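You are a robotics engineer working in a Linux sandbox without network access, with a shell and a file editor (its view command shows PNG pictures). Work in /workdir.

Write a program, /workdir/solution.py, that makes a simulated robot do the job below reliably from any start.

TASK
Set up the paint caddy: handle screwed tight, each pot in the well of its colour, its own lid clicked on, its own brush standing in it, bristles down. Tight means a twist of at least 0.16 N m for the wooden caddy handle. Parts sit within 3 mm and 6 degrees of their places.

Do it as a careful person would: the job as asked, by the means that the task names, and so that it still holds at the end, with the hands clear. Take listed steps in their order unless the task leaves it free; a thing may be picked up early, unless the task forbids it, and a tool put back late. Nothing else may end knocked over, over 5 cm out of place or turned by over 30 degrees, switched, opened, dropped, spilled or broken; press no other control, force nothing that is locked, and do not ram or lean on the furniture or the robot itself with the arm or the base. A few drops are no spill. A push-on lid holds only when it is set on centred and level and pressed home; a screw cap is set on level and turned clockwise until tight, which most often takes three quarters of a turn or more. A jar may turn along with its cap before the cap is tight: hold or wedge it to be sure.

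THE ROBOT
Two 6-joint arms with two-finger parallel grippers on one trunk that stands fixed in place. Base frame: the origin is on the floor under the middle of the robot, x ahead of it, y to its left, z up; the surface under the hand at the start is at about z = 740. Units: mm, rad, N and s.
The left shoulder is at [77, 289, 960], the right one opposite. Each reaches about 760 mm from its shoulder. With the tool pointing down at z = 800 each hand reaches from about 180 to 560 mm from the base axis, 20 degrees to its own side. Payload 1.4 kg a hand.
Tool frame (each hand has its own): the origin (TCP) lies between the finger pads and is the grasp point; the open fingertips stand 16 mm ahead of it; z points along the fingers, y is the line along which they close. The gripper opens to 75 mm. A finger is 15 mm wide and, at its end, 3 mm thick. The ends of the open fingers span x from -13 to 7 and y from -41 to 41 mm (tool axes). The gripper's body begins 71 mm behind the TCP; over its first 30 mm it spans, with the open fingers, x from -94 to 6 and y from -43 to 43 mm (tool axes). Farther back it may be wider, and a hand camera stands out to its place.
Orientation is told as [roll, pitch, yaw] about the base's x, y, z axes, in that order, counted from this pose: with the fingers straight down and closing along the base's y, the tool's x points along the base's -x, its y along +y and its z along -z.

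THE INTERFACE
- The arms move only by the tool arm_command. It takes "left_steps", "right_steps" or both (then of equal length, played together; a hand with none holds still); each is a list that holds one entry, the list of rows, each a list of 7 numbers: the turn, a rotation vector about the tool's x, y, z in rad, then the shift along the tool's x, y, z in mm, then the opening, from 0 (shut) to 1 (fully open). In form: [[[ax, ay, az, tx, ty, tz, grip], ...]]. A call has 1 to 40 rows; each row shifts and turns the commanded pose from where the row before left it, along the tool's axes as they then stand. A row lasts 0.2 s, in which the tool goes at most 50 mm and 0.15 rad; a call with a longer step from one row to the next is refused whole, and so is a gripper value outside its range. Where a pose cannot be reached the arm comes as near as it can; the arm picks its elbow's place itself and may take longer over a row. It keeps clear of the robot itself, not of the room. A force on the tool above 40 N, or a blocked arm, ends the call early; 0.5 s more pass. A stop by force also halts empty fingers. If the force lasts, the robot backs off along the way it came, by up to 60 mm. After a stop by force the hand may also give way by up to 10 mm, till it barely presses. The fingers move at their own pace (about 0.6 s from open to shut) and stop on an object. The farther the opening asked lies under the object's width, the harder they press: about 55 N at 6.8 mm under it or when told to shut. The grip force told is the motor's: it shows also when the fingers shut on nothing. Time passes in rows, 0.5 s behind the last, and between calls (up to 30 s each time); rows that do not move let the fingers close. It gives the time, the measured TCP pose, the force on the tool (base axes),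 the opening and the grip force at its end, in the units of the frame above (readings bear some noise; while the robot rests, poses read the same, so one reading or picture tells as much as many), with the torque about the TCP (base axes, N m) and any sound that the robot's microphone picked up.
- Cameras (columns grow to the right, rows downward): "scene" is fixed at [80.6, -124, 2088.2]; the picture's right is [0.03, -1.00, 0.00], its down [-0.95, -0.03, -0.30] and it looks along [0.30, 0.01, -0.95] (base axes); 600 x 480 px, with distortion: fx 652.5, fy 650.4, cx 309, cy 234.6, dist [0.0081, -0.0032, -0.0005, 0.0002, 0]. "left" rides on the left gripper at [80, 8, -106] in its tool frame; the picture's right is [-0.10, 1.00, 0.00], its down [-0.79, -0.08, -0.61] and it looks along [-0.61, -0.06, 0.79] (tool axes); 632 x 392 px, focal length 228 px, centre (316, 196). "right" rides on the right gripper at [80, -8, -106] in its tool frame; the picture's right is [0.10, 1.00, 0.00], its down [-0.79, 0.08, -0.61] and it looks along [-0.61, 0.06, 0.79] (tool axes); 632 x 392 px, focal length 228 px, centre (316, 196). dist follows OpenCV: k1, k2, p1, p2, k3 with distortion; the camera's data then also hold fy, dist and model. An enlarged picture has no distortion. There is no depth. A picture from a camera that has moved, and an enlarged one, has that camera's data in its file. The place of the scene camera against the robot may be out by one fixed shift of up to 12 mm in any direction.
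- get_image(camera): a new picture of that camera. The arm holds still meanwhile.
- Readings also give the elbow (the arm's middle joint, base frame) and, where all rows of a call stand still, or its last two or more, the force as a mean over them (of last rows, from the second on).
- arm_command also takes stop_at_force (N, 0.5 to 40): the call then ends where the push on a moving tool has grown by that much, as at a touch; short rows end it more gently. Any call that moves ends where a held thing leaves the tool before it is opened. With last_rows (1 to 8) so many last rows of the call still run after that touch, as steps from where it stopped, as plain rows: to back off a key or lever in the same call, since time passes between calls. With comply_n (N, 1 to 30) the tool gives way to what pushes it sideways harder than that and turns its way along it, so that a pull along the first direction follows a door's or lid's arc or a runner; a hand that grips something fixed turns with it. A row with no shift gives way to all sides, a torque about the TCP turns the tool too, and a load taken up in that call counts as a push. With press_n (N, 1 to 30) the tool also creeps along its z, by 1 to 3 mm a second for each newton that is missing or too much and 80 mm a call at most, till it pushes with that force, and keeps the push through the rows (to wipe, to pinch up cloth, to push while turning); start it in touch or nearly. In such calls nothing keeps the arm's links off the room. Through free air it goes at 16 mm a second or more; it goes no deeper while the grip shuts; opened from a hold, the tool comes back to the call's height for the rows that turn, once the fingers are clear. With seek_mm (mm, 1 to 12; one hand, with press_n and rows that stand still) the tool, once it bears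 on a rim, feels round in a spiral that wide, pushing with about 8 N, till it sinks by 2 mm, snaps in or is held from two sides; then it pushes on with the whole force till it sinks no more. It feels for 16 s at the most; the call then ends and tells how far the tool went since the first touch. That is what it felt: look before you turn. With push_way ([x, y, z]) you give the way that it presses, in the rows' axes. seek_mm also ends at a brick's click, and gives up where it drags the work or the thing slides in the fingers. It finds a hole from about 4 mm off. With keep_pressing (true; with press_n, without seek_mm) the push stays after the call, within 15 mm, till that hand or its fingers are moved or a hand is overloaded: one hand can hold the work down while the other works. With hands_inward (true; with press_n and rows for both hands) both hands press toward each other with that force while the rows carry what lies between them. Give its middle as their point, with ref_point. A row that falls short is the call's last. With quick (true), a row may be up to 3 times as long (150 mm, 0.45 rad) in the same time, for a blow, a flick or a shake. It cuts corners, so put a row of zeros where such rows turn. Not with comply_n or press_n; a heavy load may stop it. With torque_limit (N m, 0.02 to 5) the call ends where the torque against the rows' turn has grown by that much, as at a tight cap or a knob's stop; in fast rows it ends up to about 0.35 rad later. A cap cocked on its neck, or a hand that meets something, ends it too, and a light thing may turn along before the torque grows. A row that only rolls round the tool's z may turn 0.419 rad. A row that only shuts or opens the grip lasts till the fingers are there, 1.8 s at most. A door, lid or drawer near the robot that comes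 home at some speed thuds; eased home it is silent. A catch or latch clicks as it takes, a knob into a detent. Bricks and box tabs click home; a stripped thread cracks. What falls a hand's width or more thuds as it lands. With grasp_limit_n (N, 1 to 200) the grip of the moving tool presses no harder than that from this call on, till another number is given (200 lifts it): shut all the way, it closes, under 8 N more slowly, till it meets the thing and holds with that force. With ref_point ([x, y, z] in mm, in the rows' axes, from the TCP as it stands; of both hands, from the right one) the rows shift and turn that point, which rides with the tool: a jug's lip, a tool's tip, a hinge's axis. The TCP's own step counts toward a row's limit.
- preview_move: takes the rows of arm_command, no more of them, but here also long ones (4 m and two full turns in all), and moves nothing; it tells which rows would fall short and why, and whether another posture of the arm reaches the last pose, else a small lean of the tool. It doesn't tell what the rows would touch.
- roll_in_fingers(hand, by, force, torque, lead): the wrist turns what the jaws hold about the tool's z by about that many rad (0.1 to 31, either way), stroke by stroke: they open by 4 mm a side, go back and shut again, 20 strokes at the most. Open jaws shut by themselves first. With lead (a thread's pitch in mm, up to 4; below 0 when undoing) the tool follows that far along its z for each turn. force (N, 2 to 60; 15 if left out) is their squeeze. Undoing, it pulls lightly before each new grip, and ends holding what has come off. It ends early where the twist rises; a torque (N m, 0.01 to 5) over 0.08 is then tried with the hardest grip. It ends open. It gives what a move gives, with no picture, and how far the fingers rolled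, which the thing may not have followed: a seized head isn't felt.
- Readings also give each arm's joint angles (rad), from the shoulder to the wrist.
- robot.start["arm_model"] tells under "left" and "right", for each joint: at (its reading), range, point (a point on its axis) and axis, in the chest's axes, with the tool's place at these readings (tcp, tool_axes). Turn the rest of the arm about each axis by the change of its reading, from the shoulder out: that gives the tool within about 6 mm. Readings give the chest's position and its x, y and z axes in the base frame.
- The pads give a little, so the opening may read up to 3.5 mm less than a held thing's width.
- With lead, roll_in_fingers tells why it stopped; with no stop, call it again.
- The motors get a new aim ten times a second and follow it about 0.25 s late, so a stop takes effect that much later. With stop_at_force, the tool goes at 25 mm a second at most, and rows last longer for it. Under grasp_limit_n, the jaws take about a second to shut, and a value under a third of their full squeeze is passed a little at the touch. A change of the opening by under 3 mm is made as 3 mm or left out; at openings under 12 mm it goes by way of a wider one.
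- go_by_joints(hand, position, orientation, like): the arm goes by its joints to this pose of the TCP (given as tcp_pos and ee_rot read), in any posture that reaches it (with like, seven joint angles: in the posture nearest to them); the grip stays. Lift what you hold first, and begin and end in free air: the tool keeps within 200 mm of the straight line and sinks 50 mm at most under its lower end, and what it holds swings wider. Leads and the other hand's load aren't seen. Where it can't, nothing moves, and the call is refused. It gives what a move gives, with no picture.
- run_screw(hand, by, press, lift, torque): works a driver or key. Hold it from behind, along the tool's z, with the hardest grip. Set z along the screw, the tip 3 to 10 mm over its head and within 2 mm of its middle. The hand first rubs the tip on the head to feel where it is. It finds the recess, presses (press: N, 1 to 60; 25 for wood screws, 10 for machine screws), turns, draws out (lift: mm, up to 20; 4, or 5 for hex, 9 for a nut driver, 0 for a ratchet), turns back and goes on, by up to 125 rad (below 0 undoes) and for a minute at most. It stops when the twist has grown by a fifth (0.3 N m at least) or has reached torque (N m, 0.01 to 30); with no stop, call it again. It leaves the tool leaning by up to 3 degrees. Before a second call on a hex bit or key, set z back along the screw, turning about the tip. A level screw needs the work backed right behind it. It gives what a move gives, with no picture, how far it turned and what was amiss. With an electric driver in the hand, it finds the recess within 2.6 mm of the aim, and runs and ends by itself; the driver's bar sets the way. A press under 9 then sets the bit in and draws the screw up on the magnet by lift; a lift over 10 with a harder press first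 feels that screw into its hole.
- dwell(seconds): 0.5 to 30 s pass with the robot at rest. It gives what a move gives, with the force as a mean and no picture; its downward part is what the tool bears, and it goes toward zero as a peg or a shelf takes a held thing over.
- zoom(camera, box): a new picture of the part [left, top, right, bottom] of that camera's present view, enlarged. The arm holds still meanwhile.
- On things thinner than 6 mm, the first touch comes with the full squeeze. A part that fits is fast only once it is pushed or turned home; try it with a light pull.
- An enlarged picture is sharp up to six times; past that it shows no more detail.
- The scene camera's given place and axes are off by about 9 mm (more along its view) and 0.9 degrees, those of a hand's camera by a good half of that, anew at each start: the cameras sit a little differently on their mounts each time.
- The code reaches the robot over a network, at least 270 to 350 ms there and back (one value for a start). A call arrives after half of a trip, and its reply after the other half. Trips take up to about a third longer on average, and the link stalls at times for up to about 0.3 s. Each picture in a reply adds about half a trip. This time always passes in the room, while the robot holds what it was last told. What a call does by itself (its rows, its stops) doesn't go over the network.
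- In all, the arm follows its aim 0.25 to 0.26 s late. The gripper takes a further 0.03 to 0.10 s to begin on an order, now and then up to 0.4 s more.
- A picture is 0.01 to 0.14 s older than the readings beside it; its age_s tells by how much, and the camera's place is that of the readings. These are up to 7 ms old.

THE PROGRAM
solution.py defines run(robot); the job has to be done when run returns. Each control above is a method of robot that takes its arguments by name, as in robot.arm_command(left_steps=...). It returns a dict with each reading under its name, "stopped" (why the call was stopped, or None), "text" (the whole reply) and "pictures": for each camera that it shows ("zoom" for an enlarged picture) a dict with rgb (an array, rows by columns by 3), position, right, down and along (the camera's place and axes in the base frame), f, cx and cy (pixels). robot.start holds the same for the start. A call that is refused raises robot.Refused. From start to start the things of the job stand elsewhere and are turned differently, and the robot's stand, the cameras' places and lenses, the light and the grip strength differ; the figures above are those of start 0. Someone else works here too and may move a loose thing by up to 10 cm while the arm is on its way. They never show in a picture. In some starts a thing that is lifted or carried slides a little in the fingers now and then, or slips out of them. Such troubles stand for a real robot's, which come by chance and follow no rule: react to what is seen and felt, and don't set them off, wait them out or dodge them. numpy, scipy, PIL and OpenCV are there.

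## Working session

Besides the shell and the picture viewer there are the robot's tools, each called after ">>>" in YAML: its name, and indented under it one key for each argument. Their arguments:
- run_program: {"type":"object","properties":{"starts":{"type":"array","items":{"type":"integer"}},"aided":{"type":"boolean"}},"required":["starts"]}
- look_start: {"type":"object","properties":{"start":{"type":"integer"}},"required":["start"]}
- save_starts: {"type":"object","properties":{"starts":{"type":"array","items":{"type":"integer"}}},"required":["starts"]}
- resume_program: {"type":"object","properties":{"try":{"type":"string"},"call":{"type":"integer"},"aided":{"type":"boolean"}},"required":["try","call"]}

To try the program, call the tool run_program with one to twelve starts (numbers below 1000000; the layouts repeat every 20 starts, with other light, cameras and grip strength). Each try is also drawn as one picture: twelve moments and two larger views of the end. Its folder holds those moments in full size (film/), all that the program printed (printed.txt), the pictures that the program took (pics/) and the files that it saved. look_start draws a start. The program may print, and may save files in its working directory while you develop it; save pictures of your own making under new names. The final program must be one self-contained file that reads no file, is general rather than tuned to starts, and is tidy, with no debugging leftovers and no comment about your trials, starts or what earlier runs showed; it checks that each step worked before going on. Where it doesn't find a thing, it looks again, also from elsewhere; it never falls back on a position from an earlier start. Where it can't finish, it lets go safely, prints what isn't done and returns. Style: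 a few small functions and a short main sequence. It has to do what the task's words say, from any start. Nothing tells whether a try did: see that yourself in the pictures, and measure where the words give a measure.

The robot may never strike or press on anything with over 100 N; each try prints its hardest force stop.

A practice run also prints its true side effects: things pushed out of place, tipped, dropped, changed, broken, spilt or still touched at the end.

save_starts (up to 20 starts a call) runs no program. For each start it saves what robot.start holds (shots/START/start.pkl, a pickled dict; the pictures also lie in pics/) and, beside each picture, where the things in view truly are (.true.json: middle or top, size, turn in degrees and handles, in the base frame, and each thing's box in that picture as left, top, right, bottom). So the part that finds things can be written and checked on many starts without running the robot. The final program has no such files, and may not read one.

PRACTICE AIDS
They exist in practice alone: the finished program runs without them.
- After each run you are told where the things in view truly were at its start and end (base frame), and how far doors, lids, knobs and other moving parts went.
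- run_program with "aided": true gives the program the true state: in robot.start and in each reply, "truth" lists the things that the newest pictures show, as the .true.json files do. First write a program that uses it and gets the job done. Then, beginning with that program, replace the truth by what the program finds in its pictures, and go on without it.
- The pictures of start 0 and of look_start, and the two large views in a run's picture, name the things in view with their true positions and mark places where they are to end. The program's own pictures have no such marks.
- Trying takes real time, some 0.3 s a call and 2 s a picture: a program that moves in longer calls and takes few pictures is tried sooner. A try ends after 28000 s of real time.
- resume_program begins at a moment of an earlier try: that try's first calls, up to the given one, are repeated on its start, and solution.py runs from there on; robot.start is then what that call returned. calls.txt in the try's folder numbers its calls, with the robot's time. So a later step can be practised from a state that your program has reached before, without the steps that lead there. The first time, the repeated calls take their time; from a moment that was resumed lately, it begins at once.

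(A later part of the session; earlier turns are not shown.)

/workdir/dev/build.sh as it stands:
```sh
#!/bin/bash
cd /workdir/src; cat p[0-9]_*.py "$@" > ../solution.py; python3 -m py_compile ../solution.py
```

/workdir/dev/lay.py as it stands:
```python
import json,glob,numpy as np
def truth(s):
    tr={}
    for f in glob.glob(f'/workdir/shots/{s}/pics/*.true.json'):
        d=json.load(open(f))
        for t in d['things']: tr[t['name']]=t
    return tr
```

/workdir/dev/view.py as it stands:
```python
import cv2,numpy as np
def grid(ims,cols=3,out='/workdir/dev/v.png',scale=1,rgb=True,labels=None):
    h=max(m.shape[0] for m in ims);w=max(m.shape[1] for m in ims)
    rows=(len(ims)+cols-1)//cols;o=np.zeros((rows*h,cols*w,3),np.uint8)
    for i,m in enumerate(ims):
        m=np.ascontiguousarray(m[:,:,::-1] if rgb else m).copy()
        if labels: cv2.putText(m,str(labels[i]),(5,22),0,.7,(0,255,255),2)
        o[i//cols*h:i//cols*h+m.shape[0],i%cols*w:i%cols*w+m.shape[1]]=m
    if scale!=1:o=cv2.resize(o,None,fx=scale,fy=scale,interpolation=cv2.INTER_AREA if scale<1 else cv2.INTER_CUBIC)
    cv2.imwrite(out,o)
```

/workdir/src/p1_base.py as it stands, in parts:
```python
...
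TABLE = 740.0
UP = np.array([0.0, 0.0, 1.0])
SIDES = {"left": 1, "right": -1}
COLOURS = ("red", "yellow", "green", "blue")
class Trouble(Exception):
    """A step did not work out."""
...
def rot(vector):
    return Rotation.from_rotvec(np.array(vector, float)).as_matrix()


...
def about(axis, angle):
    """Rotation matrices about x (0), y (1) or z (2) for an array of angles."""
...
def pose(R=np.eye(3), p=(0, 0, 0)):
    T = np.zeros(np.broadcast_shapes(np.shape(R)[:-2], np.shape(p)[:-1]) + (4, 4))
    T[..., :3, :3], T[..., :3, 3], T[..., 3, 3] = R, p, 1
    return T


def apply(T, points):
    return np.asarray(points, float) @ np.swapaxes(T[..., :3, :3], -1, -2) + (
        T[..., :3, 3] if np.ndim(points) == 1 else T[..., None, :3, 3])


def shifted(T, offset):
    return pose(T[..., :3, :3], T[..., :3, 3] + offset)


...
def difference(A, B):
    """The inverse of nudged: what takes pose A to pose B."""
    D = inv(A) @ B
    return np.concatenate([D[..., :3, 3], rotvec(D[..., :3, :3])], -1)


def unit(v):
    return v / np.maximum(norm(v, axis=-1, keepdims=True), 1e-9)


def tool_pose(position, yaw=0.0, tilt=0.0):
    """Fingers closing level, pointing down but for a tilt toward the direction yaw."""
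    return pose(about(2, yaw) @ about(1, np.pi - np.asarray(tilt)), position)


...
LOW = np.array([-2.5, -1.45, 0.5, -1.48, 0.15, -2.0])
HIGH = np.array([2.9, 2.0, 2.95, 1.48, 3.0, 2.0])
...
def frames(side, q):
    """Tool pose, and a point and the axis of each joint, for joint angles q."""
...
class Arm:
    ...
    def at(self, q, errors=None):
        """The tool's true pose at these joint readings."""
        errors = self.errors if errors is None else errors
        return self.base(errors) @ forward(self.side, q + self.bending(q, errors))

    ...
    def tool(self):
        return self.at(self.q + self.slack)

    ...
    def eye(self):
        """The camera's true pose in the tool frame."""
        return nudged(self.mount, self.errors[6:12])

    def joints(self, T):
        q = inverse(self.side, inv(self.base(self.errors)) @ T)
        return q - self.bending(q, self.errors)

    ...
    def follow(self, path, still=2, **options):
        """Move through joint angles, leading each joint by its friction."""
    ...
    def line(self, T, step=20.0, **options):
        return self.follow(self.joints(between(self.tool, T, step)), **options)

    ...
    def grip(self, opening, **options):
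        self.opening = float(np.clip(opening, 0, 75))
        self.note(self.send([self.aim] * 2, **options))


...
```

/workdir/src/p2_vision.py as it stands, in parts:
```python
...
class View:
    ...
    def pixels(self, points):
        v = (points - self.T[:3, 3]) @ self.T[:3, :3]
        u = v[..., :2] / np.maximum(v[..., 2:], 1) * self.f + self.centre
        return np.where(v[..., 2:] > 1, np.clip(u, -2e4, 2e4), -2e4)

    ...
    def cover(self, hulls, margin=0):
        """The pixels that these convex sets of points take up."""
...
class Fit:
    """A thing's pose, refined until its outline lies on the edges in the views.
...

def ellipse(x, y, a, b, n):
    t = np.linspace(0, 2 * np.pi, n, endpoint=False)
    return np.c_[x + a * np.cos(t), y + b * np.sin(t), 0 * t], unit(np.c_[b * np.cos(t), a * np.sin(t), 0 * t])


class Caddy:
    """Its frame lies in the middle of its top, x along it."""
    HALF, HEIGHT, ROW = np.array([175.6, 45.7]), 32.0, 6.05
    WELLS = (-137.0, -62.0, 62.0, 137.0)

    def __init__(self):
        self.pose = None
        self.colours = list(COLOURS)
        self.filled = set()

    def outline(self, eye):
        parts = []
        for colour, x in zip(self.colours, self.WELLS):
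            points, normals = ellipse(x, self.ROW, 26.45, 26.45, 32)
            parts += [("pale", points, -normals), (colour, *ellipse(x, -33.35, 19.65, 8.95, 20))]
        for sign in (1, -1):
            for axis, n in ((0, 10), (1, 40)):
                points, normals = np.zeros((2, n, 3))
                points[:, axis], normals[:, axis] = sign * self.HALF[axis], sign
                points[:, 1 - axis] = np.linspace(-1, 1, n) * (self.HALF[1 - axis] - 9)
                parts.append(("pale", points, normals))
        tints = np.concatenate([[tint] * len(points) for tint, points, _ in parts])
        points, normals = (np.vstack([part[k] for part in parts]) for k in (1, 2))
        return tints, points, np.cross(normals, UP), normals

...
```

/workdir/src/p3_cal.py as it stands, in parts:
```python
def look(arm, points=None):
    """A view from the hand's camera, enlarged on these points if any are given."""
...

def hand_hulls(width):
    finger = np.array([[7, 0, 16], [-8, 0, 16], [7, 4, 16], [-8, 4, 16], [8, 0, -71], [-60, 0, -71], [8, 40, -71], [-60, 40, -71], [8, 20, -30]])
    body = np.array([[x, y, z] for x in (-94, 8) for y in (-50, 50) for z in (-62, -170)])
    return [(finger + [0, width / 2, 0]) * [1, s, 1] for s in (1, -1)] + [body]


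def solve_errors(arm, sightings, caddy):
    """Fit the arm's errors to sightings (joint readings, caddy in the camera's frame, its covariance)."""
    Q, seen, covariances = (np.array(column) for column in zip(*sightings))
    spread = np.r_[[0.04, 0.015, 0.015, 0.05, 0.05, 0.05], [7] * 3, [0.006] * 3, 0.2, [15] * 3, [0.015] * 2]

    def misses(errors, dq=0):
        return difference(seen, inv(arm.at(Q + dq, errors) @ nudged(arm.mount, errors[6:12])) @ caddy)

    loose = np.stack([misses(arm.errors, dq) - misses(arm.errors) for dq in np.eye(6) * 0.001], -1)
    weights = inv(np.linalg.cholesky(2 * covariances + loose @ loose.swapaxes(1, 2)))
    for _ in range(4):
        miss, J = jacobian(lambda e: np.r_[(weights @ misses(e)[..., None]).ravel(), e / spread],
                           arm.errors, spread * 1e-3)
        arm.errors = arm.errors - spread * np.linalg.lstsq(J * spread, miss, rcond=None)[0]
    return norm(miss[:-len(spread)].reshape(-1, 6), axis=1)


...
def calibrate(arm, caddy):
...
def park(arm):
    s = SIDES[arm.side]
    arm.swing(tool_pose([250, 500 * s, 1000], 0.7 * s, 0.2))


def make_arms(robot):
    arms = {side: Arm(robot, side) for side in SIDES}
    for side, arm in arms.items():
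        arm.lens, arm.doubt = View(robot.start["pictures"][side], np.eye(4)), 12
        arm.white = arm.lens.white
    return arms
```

View /workdir/dev/v.png

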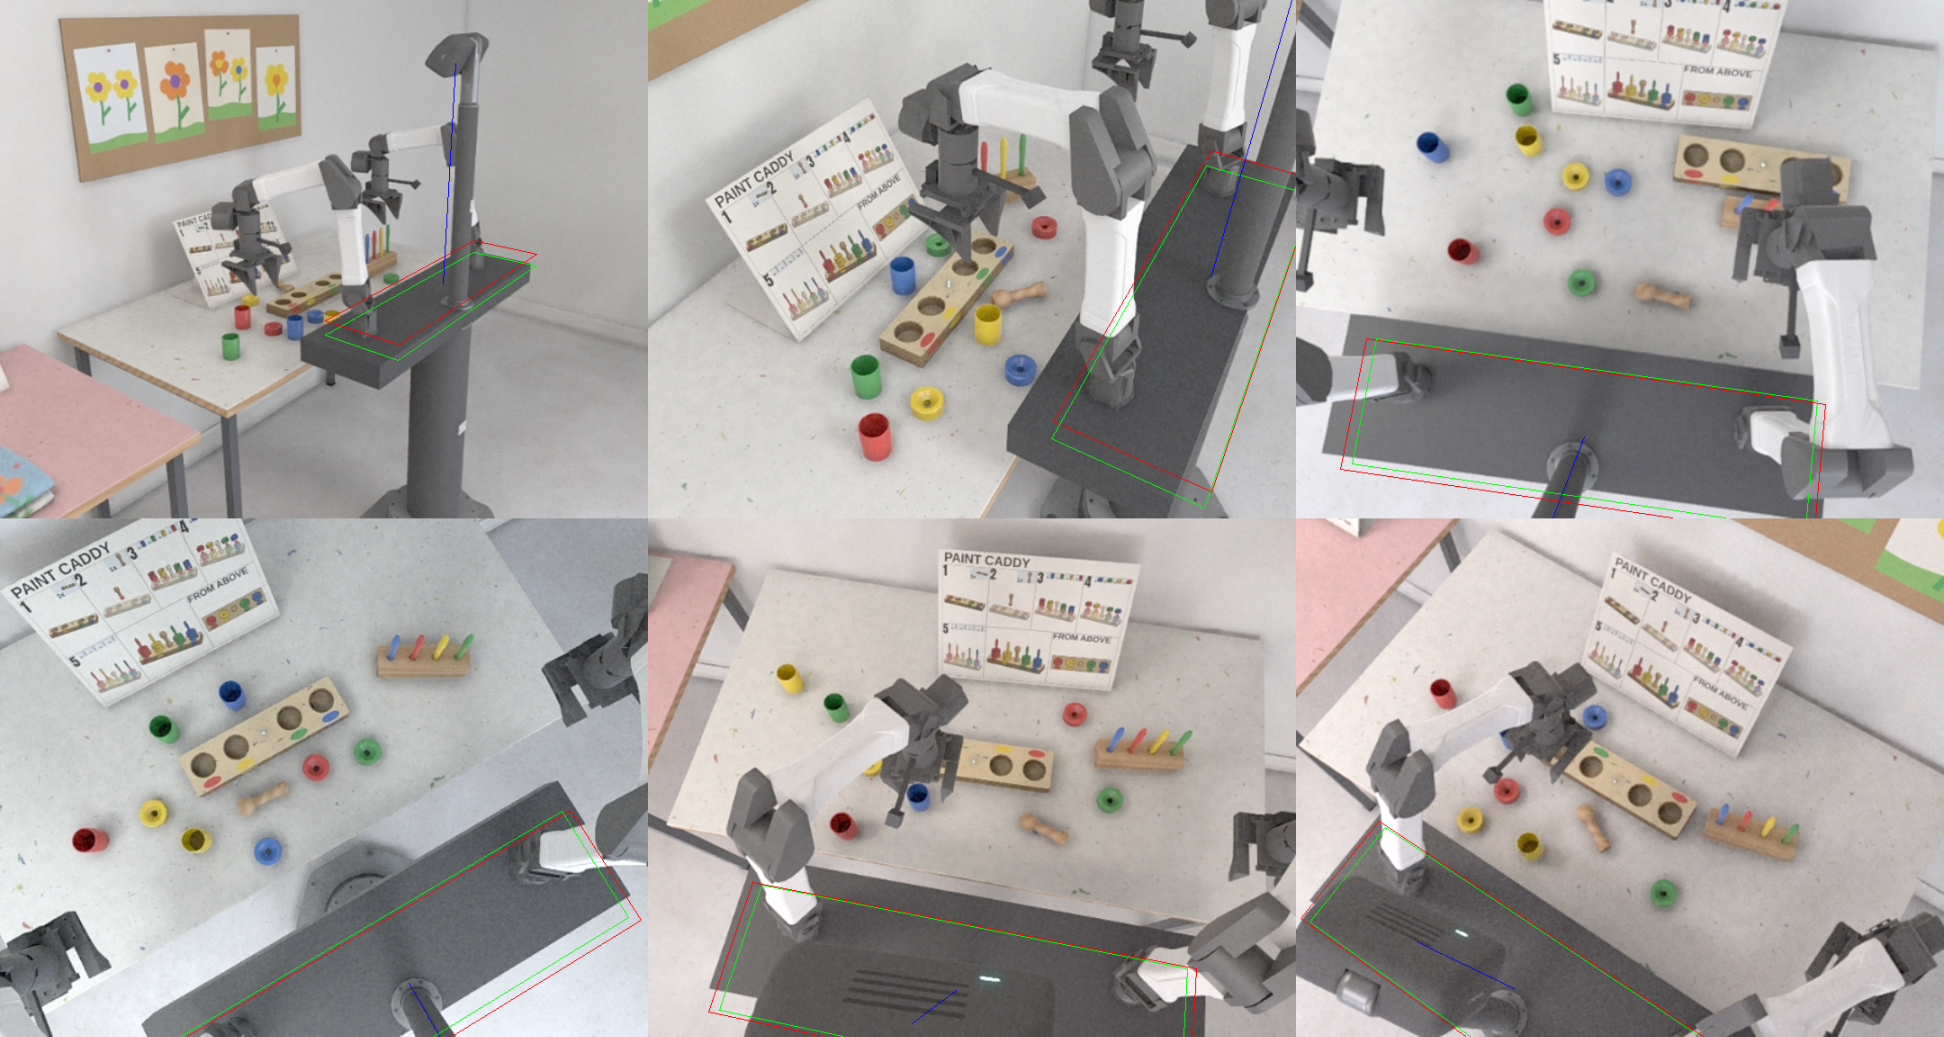

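```bash
cd /workdir; python3 - <<'E'
s=open('src/p2_vision.py').read()
a=s.index('def ellipse(')
open('src/p2_vision.py','w').write(s[:a].rstrip()+'\n')
things='''

# ---------------------------------------------------------------- the things

PROFILES = {"pot": [(0, 23.2), (1, 24), (62, 24)],                      # height, radius
            "lid": [(0, 27.5), (0.6, 28), (19, 28), (22, 25.5)],
            "brush": [(0, 4), (41, 5.8), (92, 5.8), (108, 7.3), (136, 7.3), (148.5, 5)],
            "handle": [(0, 15), (18, 15), (27, 10), (73, 10), (80.5, 17), (96, 18), (100, 17.7), (109, 13)]}


def box_distance(T, low, high, points):
    p = apply(inv(T), points)
    return np.maximum(low - p, p - high).max(-1)


class Part:
    """A pot, lid, brush or handle. Its frame lies in its foot, z along it."""

    def __init__(self, kind, tint):
        self.kind, self.tint, self.name = kind, tint, f"{tint} {kind}"
        self.profile = np.array(PROFILES[kind], float)
        self.length = self.profile[-1, 0]
        self.pose = None

    def radius(self, z):
        return np.interp(z, *self.profile.T)

    def depth(self, p):
        """Distance from the surface for points in its own frame, below 0 inside."""
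        return np.maximum(np.hypot(p[..., 0], p[..., 1]) - self.radius(p[..., 2]),
                          abs(p[..., 2] - self.length / 2) - self.length / 2)

    def distance(self, points):
        return self.depth(apply(inv(self.pose), points))

    def hull(self, T=None):
        ring = ellipse(0, 0, 1, 1, 12)[0]
        return apply(self.pose if T is None else T, np.vstack([ring * r + UP * z for z, r in self.profile]))

    def outline(self, eye):
        """Points of the silhouette seen from eye, with their tangents and outward normals."""
        sides = np.diff(self.profile, axis=0)
        faces = np.vstack([[-1, 0], unit(sides)[:, ::-1] * [-1, 1], [1, 0]])      # normals: up, out
        ring, rows = ellipse(0, 0, 1, 1, 64)[0], []
        for (z, r), below, above in zip(self.profile, faces, faces[1:]):
            points, normals = ring * r + UP * z, [ring * out + UP * up for up, out in (below, above)]
            edge = np.prod([((eye - points) * n).sum(1) for n in normals], 0) < 0
            rows += list(zip(points[edge], np.cross(ring, UP)[edge], unit(sum(normals))[edge]))[::1 if r > 9 else 3]
        for (z, r), side, (up, out) in zip(self.profile, sides, faces[1:]):
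            cos = (out * r - up * (eye[2] - z)) / (out * np.hypot(*eye[:2]))
            for turn in [np.arccos(cos), -np.arccos(cos)] if abs(cos) < 1 else []:
                way = about(2, np.arctan2(eye[1], eye[0]) + turn)[:, 0]
                along = way * side[1] + UP * side[0]
                rows += [(way * r + UP * z + along * share, unit(along), way * out + UP * up)
                         for share in np.arange(1.5, norm(side) - 1, 2.5) / norm(side)]
        points, tangents, normals = (np.array(column) for column in zip(*rows))
        sights = (points + normals)[:, None] + unit(eye - points)[:, None] * np.arange(-120, 120, 3.0)[:, None]
        keep = (self.depth(sights).min(1) > 0) & (points[:, 2] > (43 if self.kind == "brush" else -1))
        return np.array([self.tint] * keep.sum()), points[keep], tangents[keep], normals[keep]


class Block:
    """The block that the brushes come in. Its frame lies in the middle of its top."""
    HALF, HEIGHT = np.array([95.0, 28.0]), 48.0

    def __init__(self):
        self.pose = None

    def distance(self, points):
        return box_distance(self.pose, [*-self.HALF, -self.HEIGHT], [*self.HALF, 0], points)


'''+s[a:].replace('''    def outline(self, eye):
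        parts = []''','''    def distance(self, points):
        return box_distance(self.pose, [*-self.HALF, -self.HEIGHT], [*self.HALF, 0], points)

    def place(self, part):
        """Where this part belongs."""
        x = 0 if part.kind == "handle" else self.WELLS[self.colours.index(part.tint)]
        return self.pose @ pose(p=[x, self.ROW, self.SEATS[part.kind]])

    def outline(self, eye):
        parts = []''').replace('''    WELLS = (-137.0, -62.0, 62.0, 137.0)
''','''    WELLS = (-137.0, -62.0, 62.0, 137.0)
    SEATS = {"handle": 0.0, "pot": -24.0, "lid": 28.0, "brush": -21.0}
''')
open('src/p3_things.py','w').write(things)
E
git init -q . 2>/dev/null; mv src/p3_cal.py src/p5_cal.py
cat > src/p4_world.py <<'E'


# ---------------------------------------------------------------- keeping clear

FINGER = [(16.5, -7, 3), (0, -20, 7), (-20, -38, 14), (-35, -55, 21), (-52, -93, 30), (-68, -94, 30)]
PAD = np.array([-3.0, 0.0, 6.0])        # FINGER gives z, the far edge's x and the thickness there


def hand_hulls(opening):
    """The hand as convex sets of points in the tool frame."""
    finger = np.array([[x, opening / 2 + y, z] for z, far, thick in FINGER for x in (7.5, far) for y in (0, thick)])
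    body = np.array([[x, y, z] for x in (-94, 8) for y in (-45, 45) for z in (-66, -170)])
    return [finger[k:k + 8] * [1, sign, 1] for k in range(0, 20, 4) for sign in (1, -1)] + [body]


def hand_balls(side, opening):
    """The hand as balls (x, y, z, radius) in the tool frame."""
    balls = []
    for z in np.arange(16.5, -69, -8.5):
        far, thick = (np.interp(-z, [-row[0] for row in FINGER], [row[k] for row in FINGER]) for k in (1, 2))
        balls += [[x, sign * (opening / 2 + y), z, 1] for x in np.linspace(7, far, int((7 - far) / 18) + 2)
                  for y in (0, thick) for sign in (1, -1)]
    balls += [[x, y, -80, 14] for x in np.linspace(-84, -2, 6) for y in np.linspace(-35, 35, 5)]
    balls += [[-44, 0, z, 34] for z in (-110, -140, -170)] + [[x, 0, -117, 10] for x in range(0, 80, 15)]
    return np.array(balls + [[89, 9 * SIDES[side], -118, 25]])


def arm_balls(arm, q):
    """Middles and radii of balls that cover the wrist and the forearm."""
    _, points, axes = frames(arm.side, q)
    elbow, joint, wrist = (points[..., k, :] for k in (2, 3, 4))
    out = axes[..., 4, :] * SIDES[arm.side]
    return np.stack([wrist + out * 40, wrist + out * 80, joint, (2 * joint + elbow) / 3], -2), [42, 42, 50, 45]


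class World:
    """What is known of the table."""

    def __init__(self):
        self.caddy, self.block = Caddy(), Block()
        self.handle = Part("handle", "brown")
        self.pots, self.lids, self.brushes = ([Part(kind, c) for c in COLOURS] for kind in ("pot", "lid", "brush"))
        self.parts = [self.handle, *self.pots, *self.lids, *self.brushes]
        self.spots = []            # where things have stood: table is under them, the leaflet behind them
        self.surveyed = False

    def clearance(self, points, radii, skip=()):
        """The least gap that each set of balls leaves to the things around."""
        gaps = [box_distance(np.eye(4), [-200, -450, 0], [155, 450, 895], points)]
        if self.surveyed:
            ys, spots = np.arange(-900, 900, 20), np.array(self.spots)
            back = (spots[:, 0] + 50 - np.maximum(abs(ys[:, None] - spots[:, 1]) - 40, 0)).max(1)
            back = np.interp(points[..., 1], ys, np.maximum(back, 590))
            gaps.append(back + 0.36 * (points[..., 2] - TABLE) - points[..., 0])
        else:
            gaps.append(points[..., 2] - 895)
        low, high = points.reshape(-1, 3).min(0), points.reshape(-1, 3).max(0)
        for thing in [self.caddy, self.block, *self.parts]:
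            if thing.pose is not None and thing not in skip:
                middle = thing.pose[:3, 3]
                if norm(middle - np.clip(middle, low, high)) < (240 if thing is self.caddy else 170):
                    gaps.append(thing.distance(points))
        return (np.min(gaps, 0) - radii).min(-1)

    def gap(self, arm, T, opening, skip=()):
        """The least gap around the arm at each of these tool poses; below 0 where it is too low."""
        balls = hand_balls(arm.side, opening)
        middles, radii = arm_balls(arm, arm.joints(T))
        points, radii = np.concatenate([apply(T, balls[:, :3]), middles], -2), np.r_[balls[:, 3], radii]
        low = (points[..., 2] - radii).min(-1) - TABLE - 2
        return np.where(low < 0, low, self.clearance(points, radii, skip))
E
cat > src/p6_moves.py <<'E'


# ---------------------------------------------------------------- planning

GRIPS = {"pot": (48, 53), "lid": (14, 16, 18), "brush": (122, 132), "handle": (88, 92)}    # heights
SQUEEZE = {"pot": 20, "lid": 30, "brush": 20, "handle": 30}
LIFT = {"pot": 45, "lid": 40, "brush": 60, "handle": 45}


def upright(T):
    return T[2, 2] > 0.9


def openings(part):
    """How wide the fingers are for taking, holding and letting go of a part."""
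    width = 2 * part.radius(GRIPS[part.kind][0])
    return min(width + 24, 75), width, width + 9


def grasps(part, tilts):
    """Tool poses in the part's frame, but for a turn about its axis, with what speaks against each."""
    balls = hand_balls("left", openings(part)[1] + 8)
    for rank, height in enumerate(GRIPS[part.kind]):
        for tilt in tilts:
            G = tool_pose([0, 0, height], 0, tilt) @ pose(p=-PAD)
            if (part.depth(apply(G, balls[:, :3])) - balls[:, 3]).min() > 1:
                yield G, rank + 5 * abs(tilt - 0.25)


def rate(world, arm, part, at, G, opening, lift):
    """Of all turns of grasp G about the part at pose `at`, the best tool pose and its merit."""
    T = at @ pose(about(2, np.radians(np.arange(0, 360, 7.5)))) @ G
    room = np.minimum(arm.room(T), arm.room(shifted(T, UP * lift)))
    T, room = T[room > 0.04], room[room > 0.04]
    if not len(T):
        return -np.inf, None
    gap = np.min([world.gap(arm, shifted(T, UP * lift * k), opening, [part]) for k in (0, 0.4, 1)], 0)
    merit = np.where(gap > 1.5, np.minimum(gap, 12) + 25 * np.minimum(room, 0.3), -np.inf)
    merit -= 0.5 * abs(arm.joints(T)[:, 5])
    return merit.max(), T[np.argmax(merit)]


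def plan(world, arms, part, start, goal):
    """The best arm and tool poses for taking a part from start to goal, or None."""
    take, _, leave = openings(part)
    tilts = np.radians(np.arange(0, 76, 7.5) if upright(start) and upright(goal) else np.arange(-135, 136, 7.5))
    best = (-np.inf, None)
    for G, cost in grasps(part, tilts):
        for arm in arms:
            merit, A = rate(world, arm, part, start, G, take, LIFT[part.kind])
            if merit > -np.inf:
                other, B = rate(world, arm, part, goal, G, leave, LIFT[part.kind] + 25 * (part.kind == "brush"))
                merit = min(merit, other) + 0.3 * (merit + other) - cost
                if merit > best[0]:
                    best = merit, (arm, A, B)
    return best[1]


def travel(world, arm, T):
    """Take the hand and its load to T by the lowest way that is clear."""
    start, end = arm.q + arm.slack, arm.joints(T)
    shoulder = np.array([60, 300 * SIDES[arm.side], 0])

    def raised(T, height):
        inward = unit((shoulder - T[:3, 3]) * [1, 1, 0]) * max(height - 40, 0) * 0.4
        return np.clip(arm.joints(shifted(T, UP * height + inward)), LOW + 0.03, HIGH - 0.03)

    def tightness(path):
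        tools = arm.at(path)
        gap = world.gap(arm, tools, max(arm.opening, arm.width), [arm.load])
        if arm.load:
            points = apply(tools, arm.load.hull(arm.held))
            gap = np.minimum(gap, np.minimum(world.clearance(points, 0, [arm.load]), points[..., 2].min(-1) - TABLE))
        away = [norm(tools[:, :3, 3] - tools[k, :3, 3], axis=1) for k in (0, -1)]
        need = np.minimum.reduce([gap[0] - 2 + 0.1 * away[0], gap[-1] - 2 + 0.1 * away[1], 18 + 0 * gap])
        return (need - gap).max()

    ways = []
    for first, second in ((0, 0), (40, 40), (0, 80), (80, 0), (80, 80), (140, 60), (60, 140), (140, 140), (200, 200), (270, 270)):
        stops = [start, raised(arm.tool, first), raised(T, second), end]
        path = np.vstack([start] + [np.linspace(a, b, int(abs(b - a).max() / 0.05) + 2)[1:]
                                    for a, b in zip(stops, stops[1:]) if abs(b - a).max() > 0.003])
        ways.append((tightness(path), path))
        if ways[-1][0] <= 0:
            break
    tight, path = min(ways, key=lambda way: way[0])
    if tight > 0: print('tight way', arm.side, round(tight, 1))  # DEV
    if tight > 15:
        raise Trouble("no clear way")
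    if arm.follow(np.vstack([path[1:3], path[4:-3:2], path[-2:]]))["stopped"]:
        raise Trouble("the hand met something")


def carrying(tool, held, goal):
    """The tool pose nearest to this one that puts a held part at goal."""
    axis = (tool @ held)[:3, 2]
    turn = unit(np.cross(axis, goal[:3, 2])) * np.arccos(np.clip(axis @ goal[:3, 2], -1, 1))
    T = pose(rot(turn)) @ tool
    return shifted(T, goal[:3, 3] - (T @ held)[:3, 3])
E
python3 - <<'E'
s=open('/workdir/src/p5_cal.py').read()
a=s.index('def hand_hulls');b=s.index('def solve_errors')
s=s[:a]+s[b:]
open('/workdir/src/p5_cal.py','w').write(s)
E
cat > dev/off.py <<'E'
import sys,pickle,glob,time;sys.path.insert(0,'/workdir/dev')
from lay import *
from view import *
for f in sorted(glob.glob('/workdir/src/p[0-9]_*.py')): exec(open(f).read())
np.set_printoptions(precision=2,suppress=True,linewidth=200)
exec(open('/workdir/dev/aid.py').read())
class R:
    def __init__(s,k): s.start=pickle.load(open(f'/workdir/shots/{k}/start.pkl','rb'))
E
cat > dev/aid.py <<'E'


def true_name(p):
    return {'handle':'wooden caddy handle','pot':p.tint+' paint pot','lid':p.tint+' funnel lid','brush':p.tint+' chubby brush'}[p.kind]
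def from_truth(world,tr,only=None):
    t=tr['paint caddy'];world.caddy.pose=pose(about(2,np.radians(t['yaw'])),[*t['centre'][:2],772])
    if only: return
    t=tr['brush block'];world.block.pose=pose(about(2,np.radians(t['yaw'])),[*t['centre'][:2],788])
    for p in world.parts:
        t=tr[true_name(p)]
        R=about(2,np.radians(t['yaw']))@about(1,-np.radians(92)*1 if 0 else -np.radians(t['tilt'])) if t['tilt']>45 else np.eye(3)
        p.pose=pose(R,t['centre'])@pose(p=[0,0,-p.length/2])
    world.spots=[p.pose[:3,3] for p in world.parts]+list(apply(world.caddy.pose,[[x,y,0] for x in(-150,-50,50,150) for y in(-40,40)]))+[apply(world.handle.pose,[0,0,100])]
    world.surveyed=True
E
cat > dev/t.py <<'E'
exec(open('/workdir/dev/off.py').read())
for s in range(20):
    arms=make_arms(R(s));w=World();from_truth(w,truth(s));o=[];t0=time.time()
    for p in w.parts:
        goal=w.caddy.place(p);r=plan(w,arms.values(),p,p.pose,goal)
        o.append('--' if r is None else r[0].side[0]+'%d'%np.degrees(np.arccos(-r[2][2,2])))
        p.pose=goal
    print(s,*o,round(time.time()-t0,1))
E
python3 dev/t.py
```

```text
0 r52 l22 l37 l59 r52 r45 l29 r22 -- r45 r37 r22 r22 6.4
1 r67 l22 l29 r37 l29 l15 l15 r15 r15 r45 r29 r22 r15 8.1
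2 l52 l15 l7 l52 l29 l15 l15 r22 r29 l59 r37 r22 r22 7.6
3 -- l15 l29 r29 l37 l15 l15 r22 r15 r52 r45 r29 r22 7.8
4 l67 l15 l29 l59 r37 l15 l29 r15 r15 r45 r37 r22 r22 7.5
5 r75 l22 l59 l7 l15 r29 l15 l45 l29 r22 r22 r45 r52 6.1
6 r90 -- -- -- r52 -- r45 r45 r45 r45 r45 r45 r52 5.5
7 -- l15 l29 r45 r37 r29 r15 r15 r15 r37 r22 r15 r15 7.1
8 r67 r45 r52 -- -- r22 r29 r15 r15 r29 r22 r22 r29 6.7
9 r90 l15 l7 l59 l37 l22 l29 r22 l37 r52 r45 r45 r45 4.9
10 -- l15 l45 l15 l29 l45 l15 l15 l22 r75 r52 r29 r22 6.6
11 r82 l15 l0 r45 l22 r45 l15 r15 r15 r52 r37 r22 r15 8.0
12 l67 l15 l29 l59 l59 l15 l22 r22 r15 r52 r45 r29 r22 7.0
13 r82 r37 l59 l37 l15 r37 -- l15 l15 r45 r45 r45 r52 7.1
14 r52 l15 l29 l45 l15 l37 l0 l0 l15 l37 l45 r45 l22 7.5
15 l75 l15 l15 l0 l15 l15 l15 l15 l0 l52 l59 r29 r29 7.7
16 r82 l15 l0 l15 l22 l29 l15 r29 -- r75 r59 r37 r22 6.8
17 r67 l15 l29 l45 l29 l15 l15 r15 r15 r75 r45 r22 r22 7.8
18 l82 l22 l15 l29 l15 l22 l0 l15 l29 r22 r29 r52 l45 7.1
19 l75 l15 l29 l45 r15 l15 l15 r15 l22 r75 r45 r22 r15 8.0
```

```bash
cd /workdir; cat >> dev/aid.py <<'E'


import pickle, time
np.set_printoptions(precision=1,suppress=True,linewidth=200)
class Spy:
    def __init__(s,robot):
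        s.r=robot;s.start=robot.start;s.Refused=robot.Refused;s.f=open('replies.txt','w');s.n=0;s.tr={t['name']:t for t in robot.start.get('truth',[])};s.last=robot.start
    def __getattr__(s,k):
        def call(**kw):
            r=getattr(s.r,k)(**kw);s.n+=1;s.last=r
            s.f.write('#%d %s %s\n%s\n'%(s.n,k,{a:(len(b[0]) if 'steps' in a else b) for a,b in kw.items()},r['text']));s.f.flush()
            for t in r.get('truth') or []: s.tr[t['name']]=t
            return r
        return call
SHOTS=[0]
def shot(view,tag,fits=(),things=()):
    im=cv2.resize(np.clip(view.rgb/view.white*215,0,255).astype(np.uint8),None,fx=1.5,fy=1.5,interpolation=cv2.INTER_CUBIC)[:,:,::-1].copy()
    im[cv2.resize(view.free,im.shape[1::-1])<.5,0]+=40
    P=lambda u:tuple(np.int32((u+.5)*1.5*8-4))
    for thing,T in things:
        _,p,_,_=thing.outline(apply(inv(T),view.T[:3,3]))
        for u in view.pixels(apply(T,p)): cv2.circle(im,P(u),10,(255,0,255),-1,cv2.LINE_AA,3)
    for f in fits:
        for v,p,u,a,w in f.seen:
            if v is view:
                for x in u: cv2.circle(im,P(x),7,(255,255,0),-1,cv2.LINE_AA,3)
    cv2.putText(im,tag,(5,22),0,.7,(0,255,255),2)
    SHOTS[0]+=1;cv2.imwrite('d%03d_%s.jpg'%(SHOTS[0],tag.split(':')[0].replace(' ','_')),im)
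def tru(robot,p):
    t=robot.tr.get(true_name(p))
    return t and (t['centre'],t['yaw'],t['tilt'])
def begin(robot):
    robot=Spy(robot);arms=make_arms(robot);world=World();from_truth(world,robot.tr,True)
    for a in arms.values(): park(a)
    for a in arms.values():
        calibrate(a,world.caddy);park(a)
    from_truth(world,robot.tr)
    return robot,arms,world
def sight(arm,part):
    view=look(arm,part.hull()+0);view=look(arm,np.vstack([part.hull()+d for d in np.r_[np.eye(3),-np.eye(3)]*12]))
    fit=Fit(part,[view],part.pose,[6,6,.7,.01,.01,0] if upright(part.pose) else [.7,6,6,.1,.01,0],10)
    shot(view,'%s: %d %.2f'%(part.name,fit.count,fit.share),[fit],[(part,fit.pose)])
    print('see',part.name,fit.count,round(fit.share,2),apply(fit.pose,[0,0,part.length/2]),tru(arm.robot,part))
    VIEWS.append((part.kind,part.tint,fit.pose,dump(view)))
    return fit
VIEWS=[]
def dump(v): return dict(rgb=v.rgb,T=v.T,f=v.f,c=v.centre,white=v.white,tool=v.tool,free=v.free>0)
def inhand(arm,extra=np.zeros((0,3))):
    part=arm.load;part.pose=arm.tool@arm.held
    view=look(arm,np.vstack([part.hull()+d for d in np.r_[np.eye(3),-np.eye(3)]*10]+[extra]))
    fit=Fit(part,[view],view.tool@arm.held,[3,3,3,.06,.06,0],8)
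    shot(view,'held %s: %d %.2f'%(part.name,fit.count,fit.share),[fit],[(part,fit.pose)])
    d=difference(view.tool@arm.held,fit.pose)
    print('held',part.name,fit.count,round(fit.share,2),d[:3],np.degrees(d[3:]),apply(fit.pose,[0,0,part.length/2]),tru(arm.robot,part))
    VIEWS.append((part.kind,part.tint,fit.pose,dump(view)))
    arm.held=inv(view.tool)@fit.pose
def take(world,arm,part,A):
    w,_,_=openings(part);arm.opening=w;G=inv(part.pose)@A;old=part.pose
    travel(world,arm,shifted(A,UP*LIFT[part.kind]))
    part.pose=sight(arm,part).pose;A=part.pose@G
    arm.line(shifted(A,UP*15),8);arm.line(A,4)
    print('at',arm.tool[:3,3]-A[:3,3]);arm.held=inv(arm.tool)@part.pose
    arm.grip(0,grasp_limit_n=SQUEEZE[part.kind]);arm.load=part
    print('width',arm.width,arm.reply[arm.side+'_gripper_force'])
    arm.line(shifted(A,UP*LIFT[part.kind]),10);inhand(arm)
def leave(arm,up=45):
    arm.grip(openings(arm.load)[2]);arm.load.pose=arm.tool@arm.held;arm.load=None
    arm.line(shifted(arm.tool,UP*up),8)
def see_caddy(arm,world,tag='caddy'):
    view=look(arm)
    if arm.load: view.free[view.cover([arm.load.hull(view.tool@arm.held)],3)]=0
    fit=Fit(world.caddy,[view],world.caddy.pose,[6,6,1,.004,.004,.05],10)
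    shot(view,'%s: %d %.2f'%(tag,fit.count,fit.share),[fit],[(world.caddy,fit.pose)])
    t=arm.robot.tr['paint caddy'];T=fit.pose
    print(tag,fit.count,round(fit.share,2),T[:3,3],round(np.degrees(np.arctan2(T[1,0],T[0,0])),1),t['centre'],t['yaw'])
    world.caddy.pose=fit.pose
E
cat > dev/e6.py <<'E'

def run(robot):
    robot,arms,world=begin(robot);h=world.handle
    try:
        arm,A,B=plan(world,arms.values(),h,h.pose,world.caddy.place(h))
        take(world,arm,h,A)
        travel(world,arm,shifted(B,UP*35))
        inhand(arm);see_caddy(arm,world)
        B=carrying(arm.tool,arm.held,world.caddy.place(h))
        arm.line(shifted(B,UP*30),4);inhand(arm,apply(world.caddy.place(h),[[0,0,-10]]))
        for z in (18,14,10,6,2,-2):
            arm.line(shifted(B,UP*z),2);print(z,arm.tool[:3,3]-B[:3,3],arm.force,arm.reply['stopped'])
        inhand(arm,apply(world.caddy.place(h),[[0,0,-10]]))
        leave(arm);sight(arm,h);see_caddy(arm,world)
    finally:
        pickle.dump(VIEWS,open('views.pkl','wb'))
E
sed -i "s/^        print('cal', .*//" src/p5_cal.py
dev/build.sh ../dev/aid.py ../dev/e6.py
```

```text
(no output)
```

>>> run_program:
  starts: [0]
  aided: true

```text
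start 0: the program ran to its end; ended at 168 s after 69 calls; force stops 0; side effects: none; picture: runs/010_start0/film.png
truly, at the start (base frame, mm): paint caddy middle [535.0, -65.0, 764.0], turned -91.0 degrees; red paint pot middle [466.0, 194.0, 771.0], turned 69.0 degrees; red chubby brush middle [428.0, -357.0, 822.0], turned -58.0 degrees; yellow paint pot middle [611.0, 162.0, 771.0], turned 90.0 degrees; yellow chubby brush middle [453.0, -396.0, 822.0], turned -58.0 degrees; green paint pot middle [498.0, 281.0, 771.0], turned -71.0 degrees; green chubby brush middle [478.0, -434.0, 822.0], turned -58.0 degrees; blue paint pot middle [375.0, 276.0, 771.0], turned 108.0 degrees; blue chubby brush middle [404.0, -318.0, 822.0], turned -58.0 degrees; wooden caddy handle middle [394.0, 52.0, 757.0], turned -2.0 degrees; red funnel lid middle [668.0, -171.0, 751.0], turned 99.0 degrees; yellow funnel lid middle [348.0, 163.0, 751.0], turned 162.0 degrees; green funnel lid middle [327.0, -100.0, 751.0], turned -168.0 degrees; blue funnel lid middle [635.0, 14.0, 751.0], turned -88.0 degrees; brush block middle [441.0, -376.0, 764.0], turned -58.0 degrees
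truly, at the end (base frame, mm): paint caddy middle [535.0, -65.0, 764.0], turned -91.0 degrees; red paint pot middle [466.0, 194.0, 771.0], turned 69.0 degrees; red chubby brush middle [428.0, -357.0, 822.0], turned -58.0 degrees; yellow paint pot middle [611.0, 162.0, 771.0], turned 90.0 degrees; yellow chubby brush middle [453.0, -396.0, 822.0], turned -58.0 degrees; green paint pot middle [498.0, 281.0, 771.0], turned -71.0 degrees; green chubby brush middle [478.0, -434.0, 822.0], turned -58.0 degrees; blue paint pot middle [375.0, 276.0, 771.0], turned 108.0 degrees; wooden caddy handle middle [598.0, -48.0, 775.0], turned -62.0 degrees; red funnel lid middle [668.0, -171.0, 751.0], turned 99.0 degrees; yellow funnel lid middle [348.0, 163.0, 751.0], turned 162.0 degrees; green funnel lid middle [327.0, -100.0, 751.0], turned -168.0 degrees; blue funnel lid middle [634.0, 17.0, 751.0], turned -89.0 degrees; leaflet middle [845.0, -17.0, 873.0], turned -92.0 degrees; brush block middle [441.0, -376.0, 764.0], turned -58.0 degrees
    [0.7 0.8 1.3 1.4 0.9 0.8 1.4 1.  0.7 0.7] [-0.2  0.5 -0.2  0.3 -0.9  1. ] [-3.  -2.1  7.1] [-0.1  2.   2.9  1.5] [ 0.1 -0.8]
    [1.3 0.8 1.5 0.7 0.7 0.4 1.1 0.4 1.  0.8] [ 0.2  0.4  0.2 -0.8  1.3  1. ] [-0.3  0.3  2.9] [-0.  -2.4  2.7  0.7] [ 0.1 -1.1]
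see brown handle 103 0.7 [398.3  51.3 757.8] ([394.0, 52.0, 757.0], -2.0, 88)
at [ 0.2 -0.1 -0. ]
width 34.6 27.2
held brown handle 64 0.85 [ 0.1 -1.1  4. ] [-0.2 -0.1  0. ] [393.9  48.2 797.2] ([394.0, 47.0, 796.0], -80.0, 88)
held brown handle 66 0.88 [ 0.  -0.   0.6] [ 0.   0.2 -0. ] [541.6 -68.1 863.3] ([541.0, -69.0, 861.0], -94.0, 1)
caddy 124 1.06 [534.7 -63.5 772.7] -90.9 [535.0, -65.0, 764.0] -91.0
held brown handle 63 0.84 [-0.  -0.  -0.1] [-0. -0. -0.] [543.5 -66.6 857. ] ([543.0, -68.0, 855.0], -94.0, 1)
18 [ 1.2 -1.5 17.3] [-0.1  0.2  0.1] None
14 [ 1.1 -0.8 15.6] [ 0.6 -0.1  1.1] None
10 [ 1.2 -0.4 15.4] [ 0.2 -0.2  1.5] None
6 [ 1.3  0.1 14.8] [-0.4 -0.8  2.4] None
2 [ 1.9  1.9 14.7] [-0.1 -0.7  4. ] None
-2 [ 2.2  2.  14.7] [-2.3 -0.5  3.6] None
held brown handle 70 0.82 [ 4.3 -0.4 -1. ] [-0.3 -3.1  0. ] [544.4 -62.3 840.7] ([544.0, -63.0, 843.0], -95.0, 1)
see brown handle 10 0.09 [543.7 -57.6 841.9] ([598.0, -48.0, 775.0], -62.0, 113)
caddy 145 0.99 [535.6 -64.9 772.2] -90.8 [535.0, -65.0, 764.0] -91.0
```

```bash
cd /workdir; cat > dev/show.py <<'E'
import sys,glob;sys.path.insert(0,'/workdir/dev')
from view import *
import argparse
a=argparse.ArgumentParser();a.add_argument('run');a.add_argument('ids',nargs='*');a.add_argument('-c',type=int,default=2);a.add_argument('-s',type=float,default=.8);a=a.parse_args()
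d=glob.glob('/workdir/runs/'+a.run+'*')[0]
fs=[f for i in a.ids for f in sorted(glob.glob(d+('/d%03d_*'%int(i) if i.isdigit() else '/'+i)))] if a.ids else sorted(glob.glob(d+'/d*.jpg'))
grid([cv2.imread(f) for f in fs],a.c,rgb=False,scale=a.s)
E
python3 dev/show.py 010 1 2 4 5 6 7; tail -12 runs/010_start0/replies.txt | cut -c1-600
```

```text
right_gripper_force: 0.1
right_joint angles: [0.143, 1.084, 0.0, 0.85, 1.157, 0.59, 1.621]
right_elbow: [311.1, -264.1, 1084.1]
right joints allow a turn about the tool's z of: [0.349, -0.524]
chest position: [0.1, 0.1, 960.1]
chest axes: [[1.0, 0.0, 0.0], [0.0, 1.0, 0.0], [0.0, 0.0, 1.0]]
#67 zoom {'camera': 'right', 'box': [250.7958810298548, 168.65427594239338, 377.1958810298548, 247.05427594239336]}
5.00 times; it has an f, cx and cy of its own
#68 zoom {'camera': 'right', 'box': [243.11606516711262, 162.06089446195395, 384.71034189504337, 249.88519268560722]}
4.46 times; it has an f, cx and cy of its own
#69 get_image {'camera': 'right'}
taken
```

View /workdir/dev/v.png

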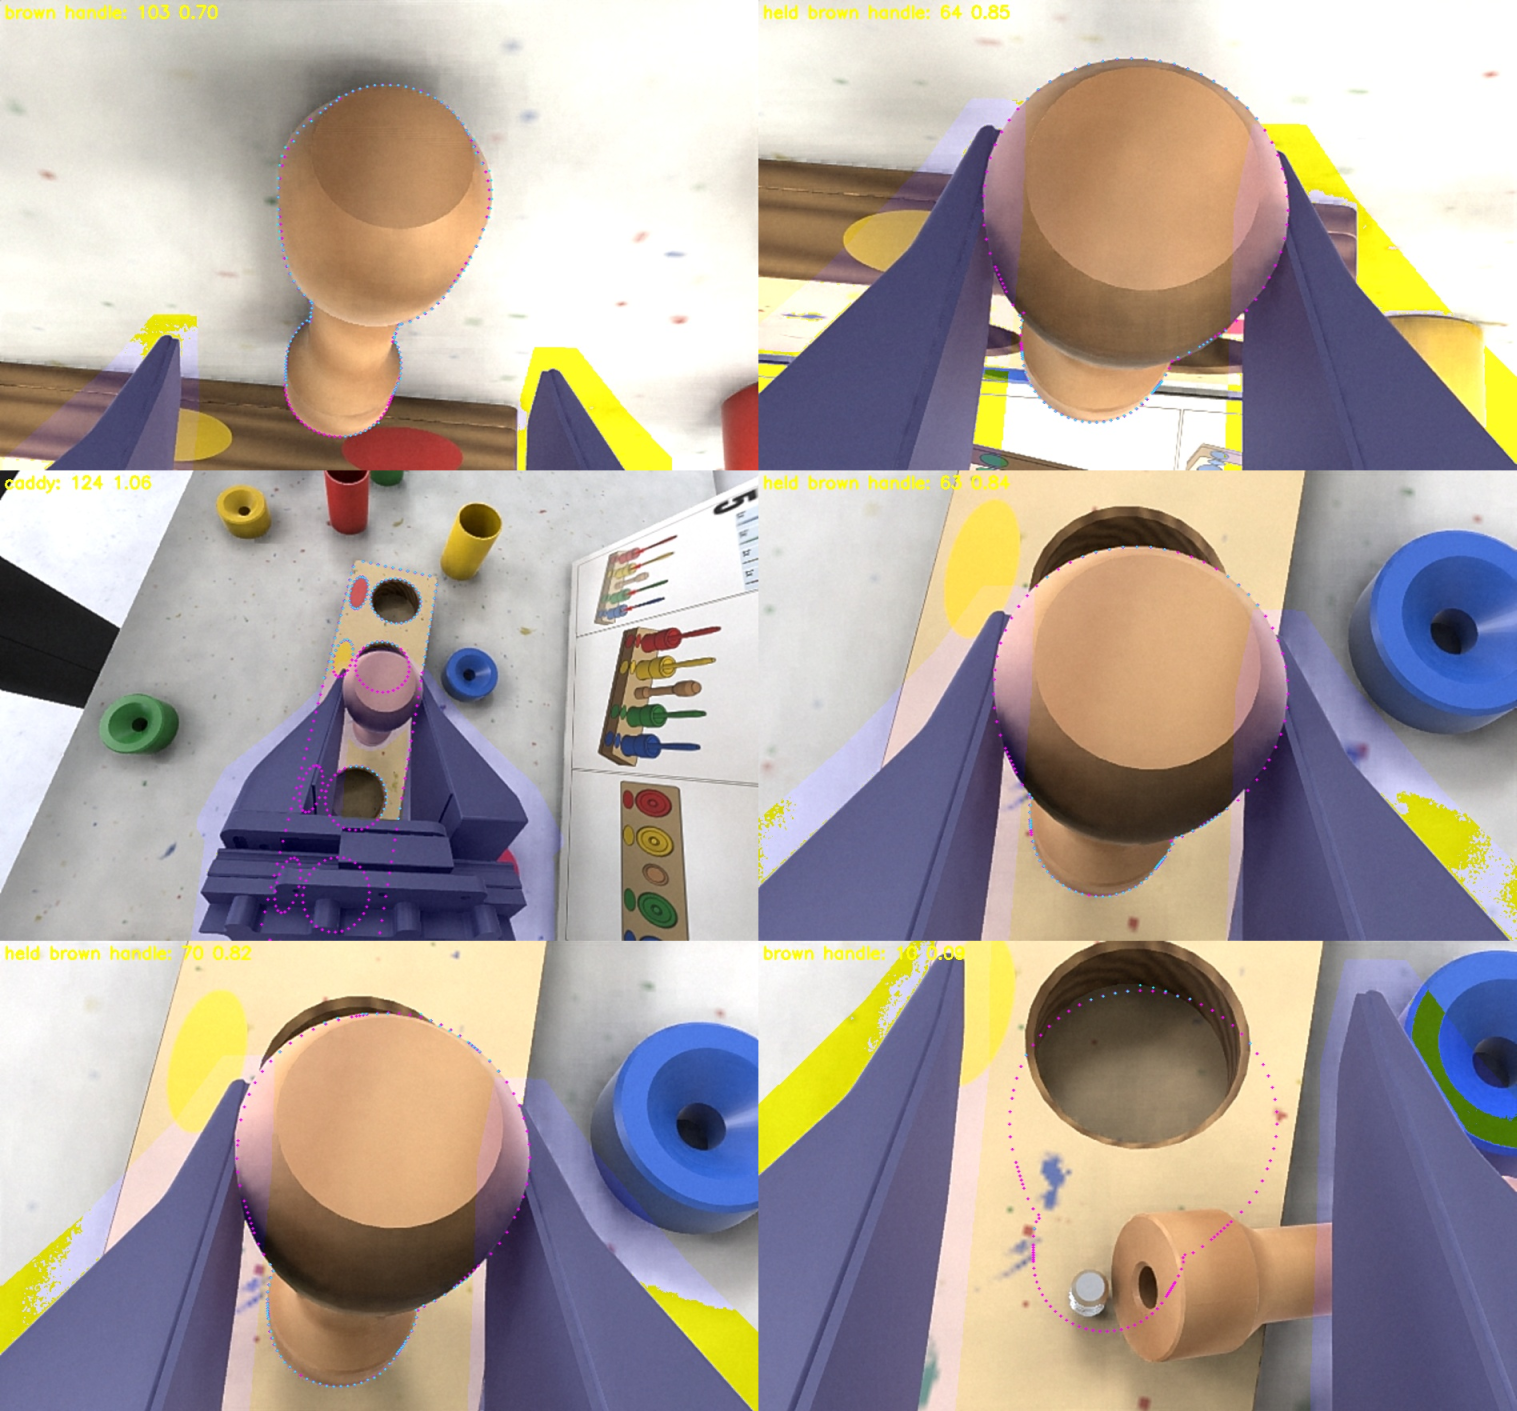

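```bash
cd /workdir; awk '/^#5[5-9] |^#6[0-4] /{p=1} /^#6[5-9] /{p=0} p' runs/010_start0/replies.txt | grep -v -e '^left' -e chest -e elbow -e allow -e joint -e width -e gripper| cut -c1-250 | tr '\n' ' ' | sed 's/#/\n#/g; s/right_//g'
```

```text
#55 get_image {'camera': 'right'} taken 
#56 arm_command {'steps': 4} clock: 147.0 tcp_pos: [544.0, -69.6, 895.4] ee_rot: [0.014, 0.927, -1.438] contact_force: [-0.1, -0.5, 0.5] mean force: [0.32, -0.73, 0.45] ft_torque: [-0.03, 0.03, 0.0] 
#57 zoom {'camera': 'right', 'box': [231.93814794334918, 133.20718928249352, 404.67750772072696, 240.34932382795563]} 3.66 times; it has an f, cx and cy of its own 
#58 arm_command {'steps': 9} clock: 150.1 tcp_pos: [543.7, -69.5, 883.3] ee_rot: [0.019, 0.927, -1.435] contact_force: [0.4, -0.1, -0.5] mean force: [-0.11, 0.18, 0.11] ft_torque: [-0.03, -0.01, 0.01] 
#59 arm_command {'steps': 4} clock: 151.7 tcp_pos: [543.6, -68.6, 882.7] ee_rot: [0.026, 0.939, -1.427] contact_force: [0.0, -0.8, 0.9] mean force: [0.64, -0.14, 1.12] ft_torque: [-0.05, 0.04, 0.0] 
#60 arm_command {'steps': 5} clock: 153.5 tcp_pos: [543.8, -68.3, 882.5] ee_rot: [0.028, 0.946, -1.428] contact_force: [0.7, -0.6, 1.0] mean force: [0.2, -0.25, 1.53] ft_torque: [-0.06, 0.05, 0.02] 
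#61 arm_command {'steps': 7} clock: 155.7 tcp_pos: [543.8, -67.8, 882.2] ee_rot: [0.03, 0.953, -1.426] contact_force: [-0.7, -1.1, 1.5] mean force: [-0.4, -0.75, 2.43] ft_torque: [-0.14, 0.07, 0.0] 
#62 arm_command {'steps': 9} clock: 158.3 tcp_pos: [544.5, -66.1, 881.9] ee_rot: [0.028, 0.981, -1.434] contact_force: [-0.4, -0.9, 3.8] mean force: [-0.15, -0.65, 3.99] ft_torque: [-0.07, 0.07, 0.01] 
#63 arm_command {'steps': 11} clock: 161.3 tcp_pos: [544.7, -66.0, 881.9] ee_rot: [0.033, 0.981, -1.429] contact_force: [-3.3, -0.5, 3.9] mean force: [-2.34, -0.46, 3.56] ft_torque: [-0.06, 0.16, 0.0] 
#64 zoom {'camera': 'right', 'box': [232.4857481479758, 133.75811489810837, 404.28698722051837, 240.31837710766013]} 3.68 times; it has an f, cx and cy of its own 
```

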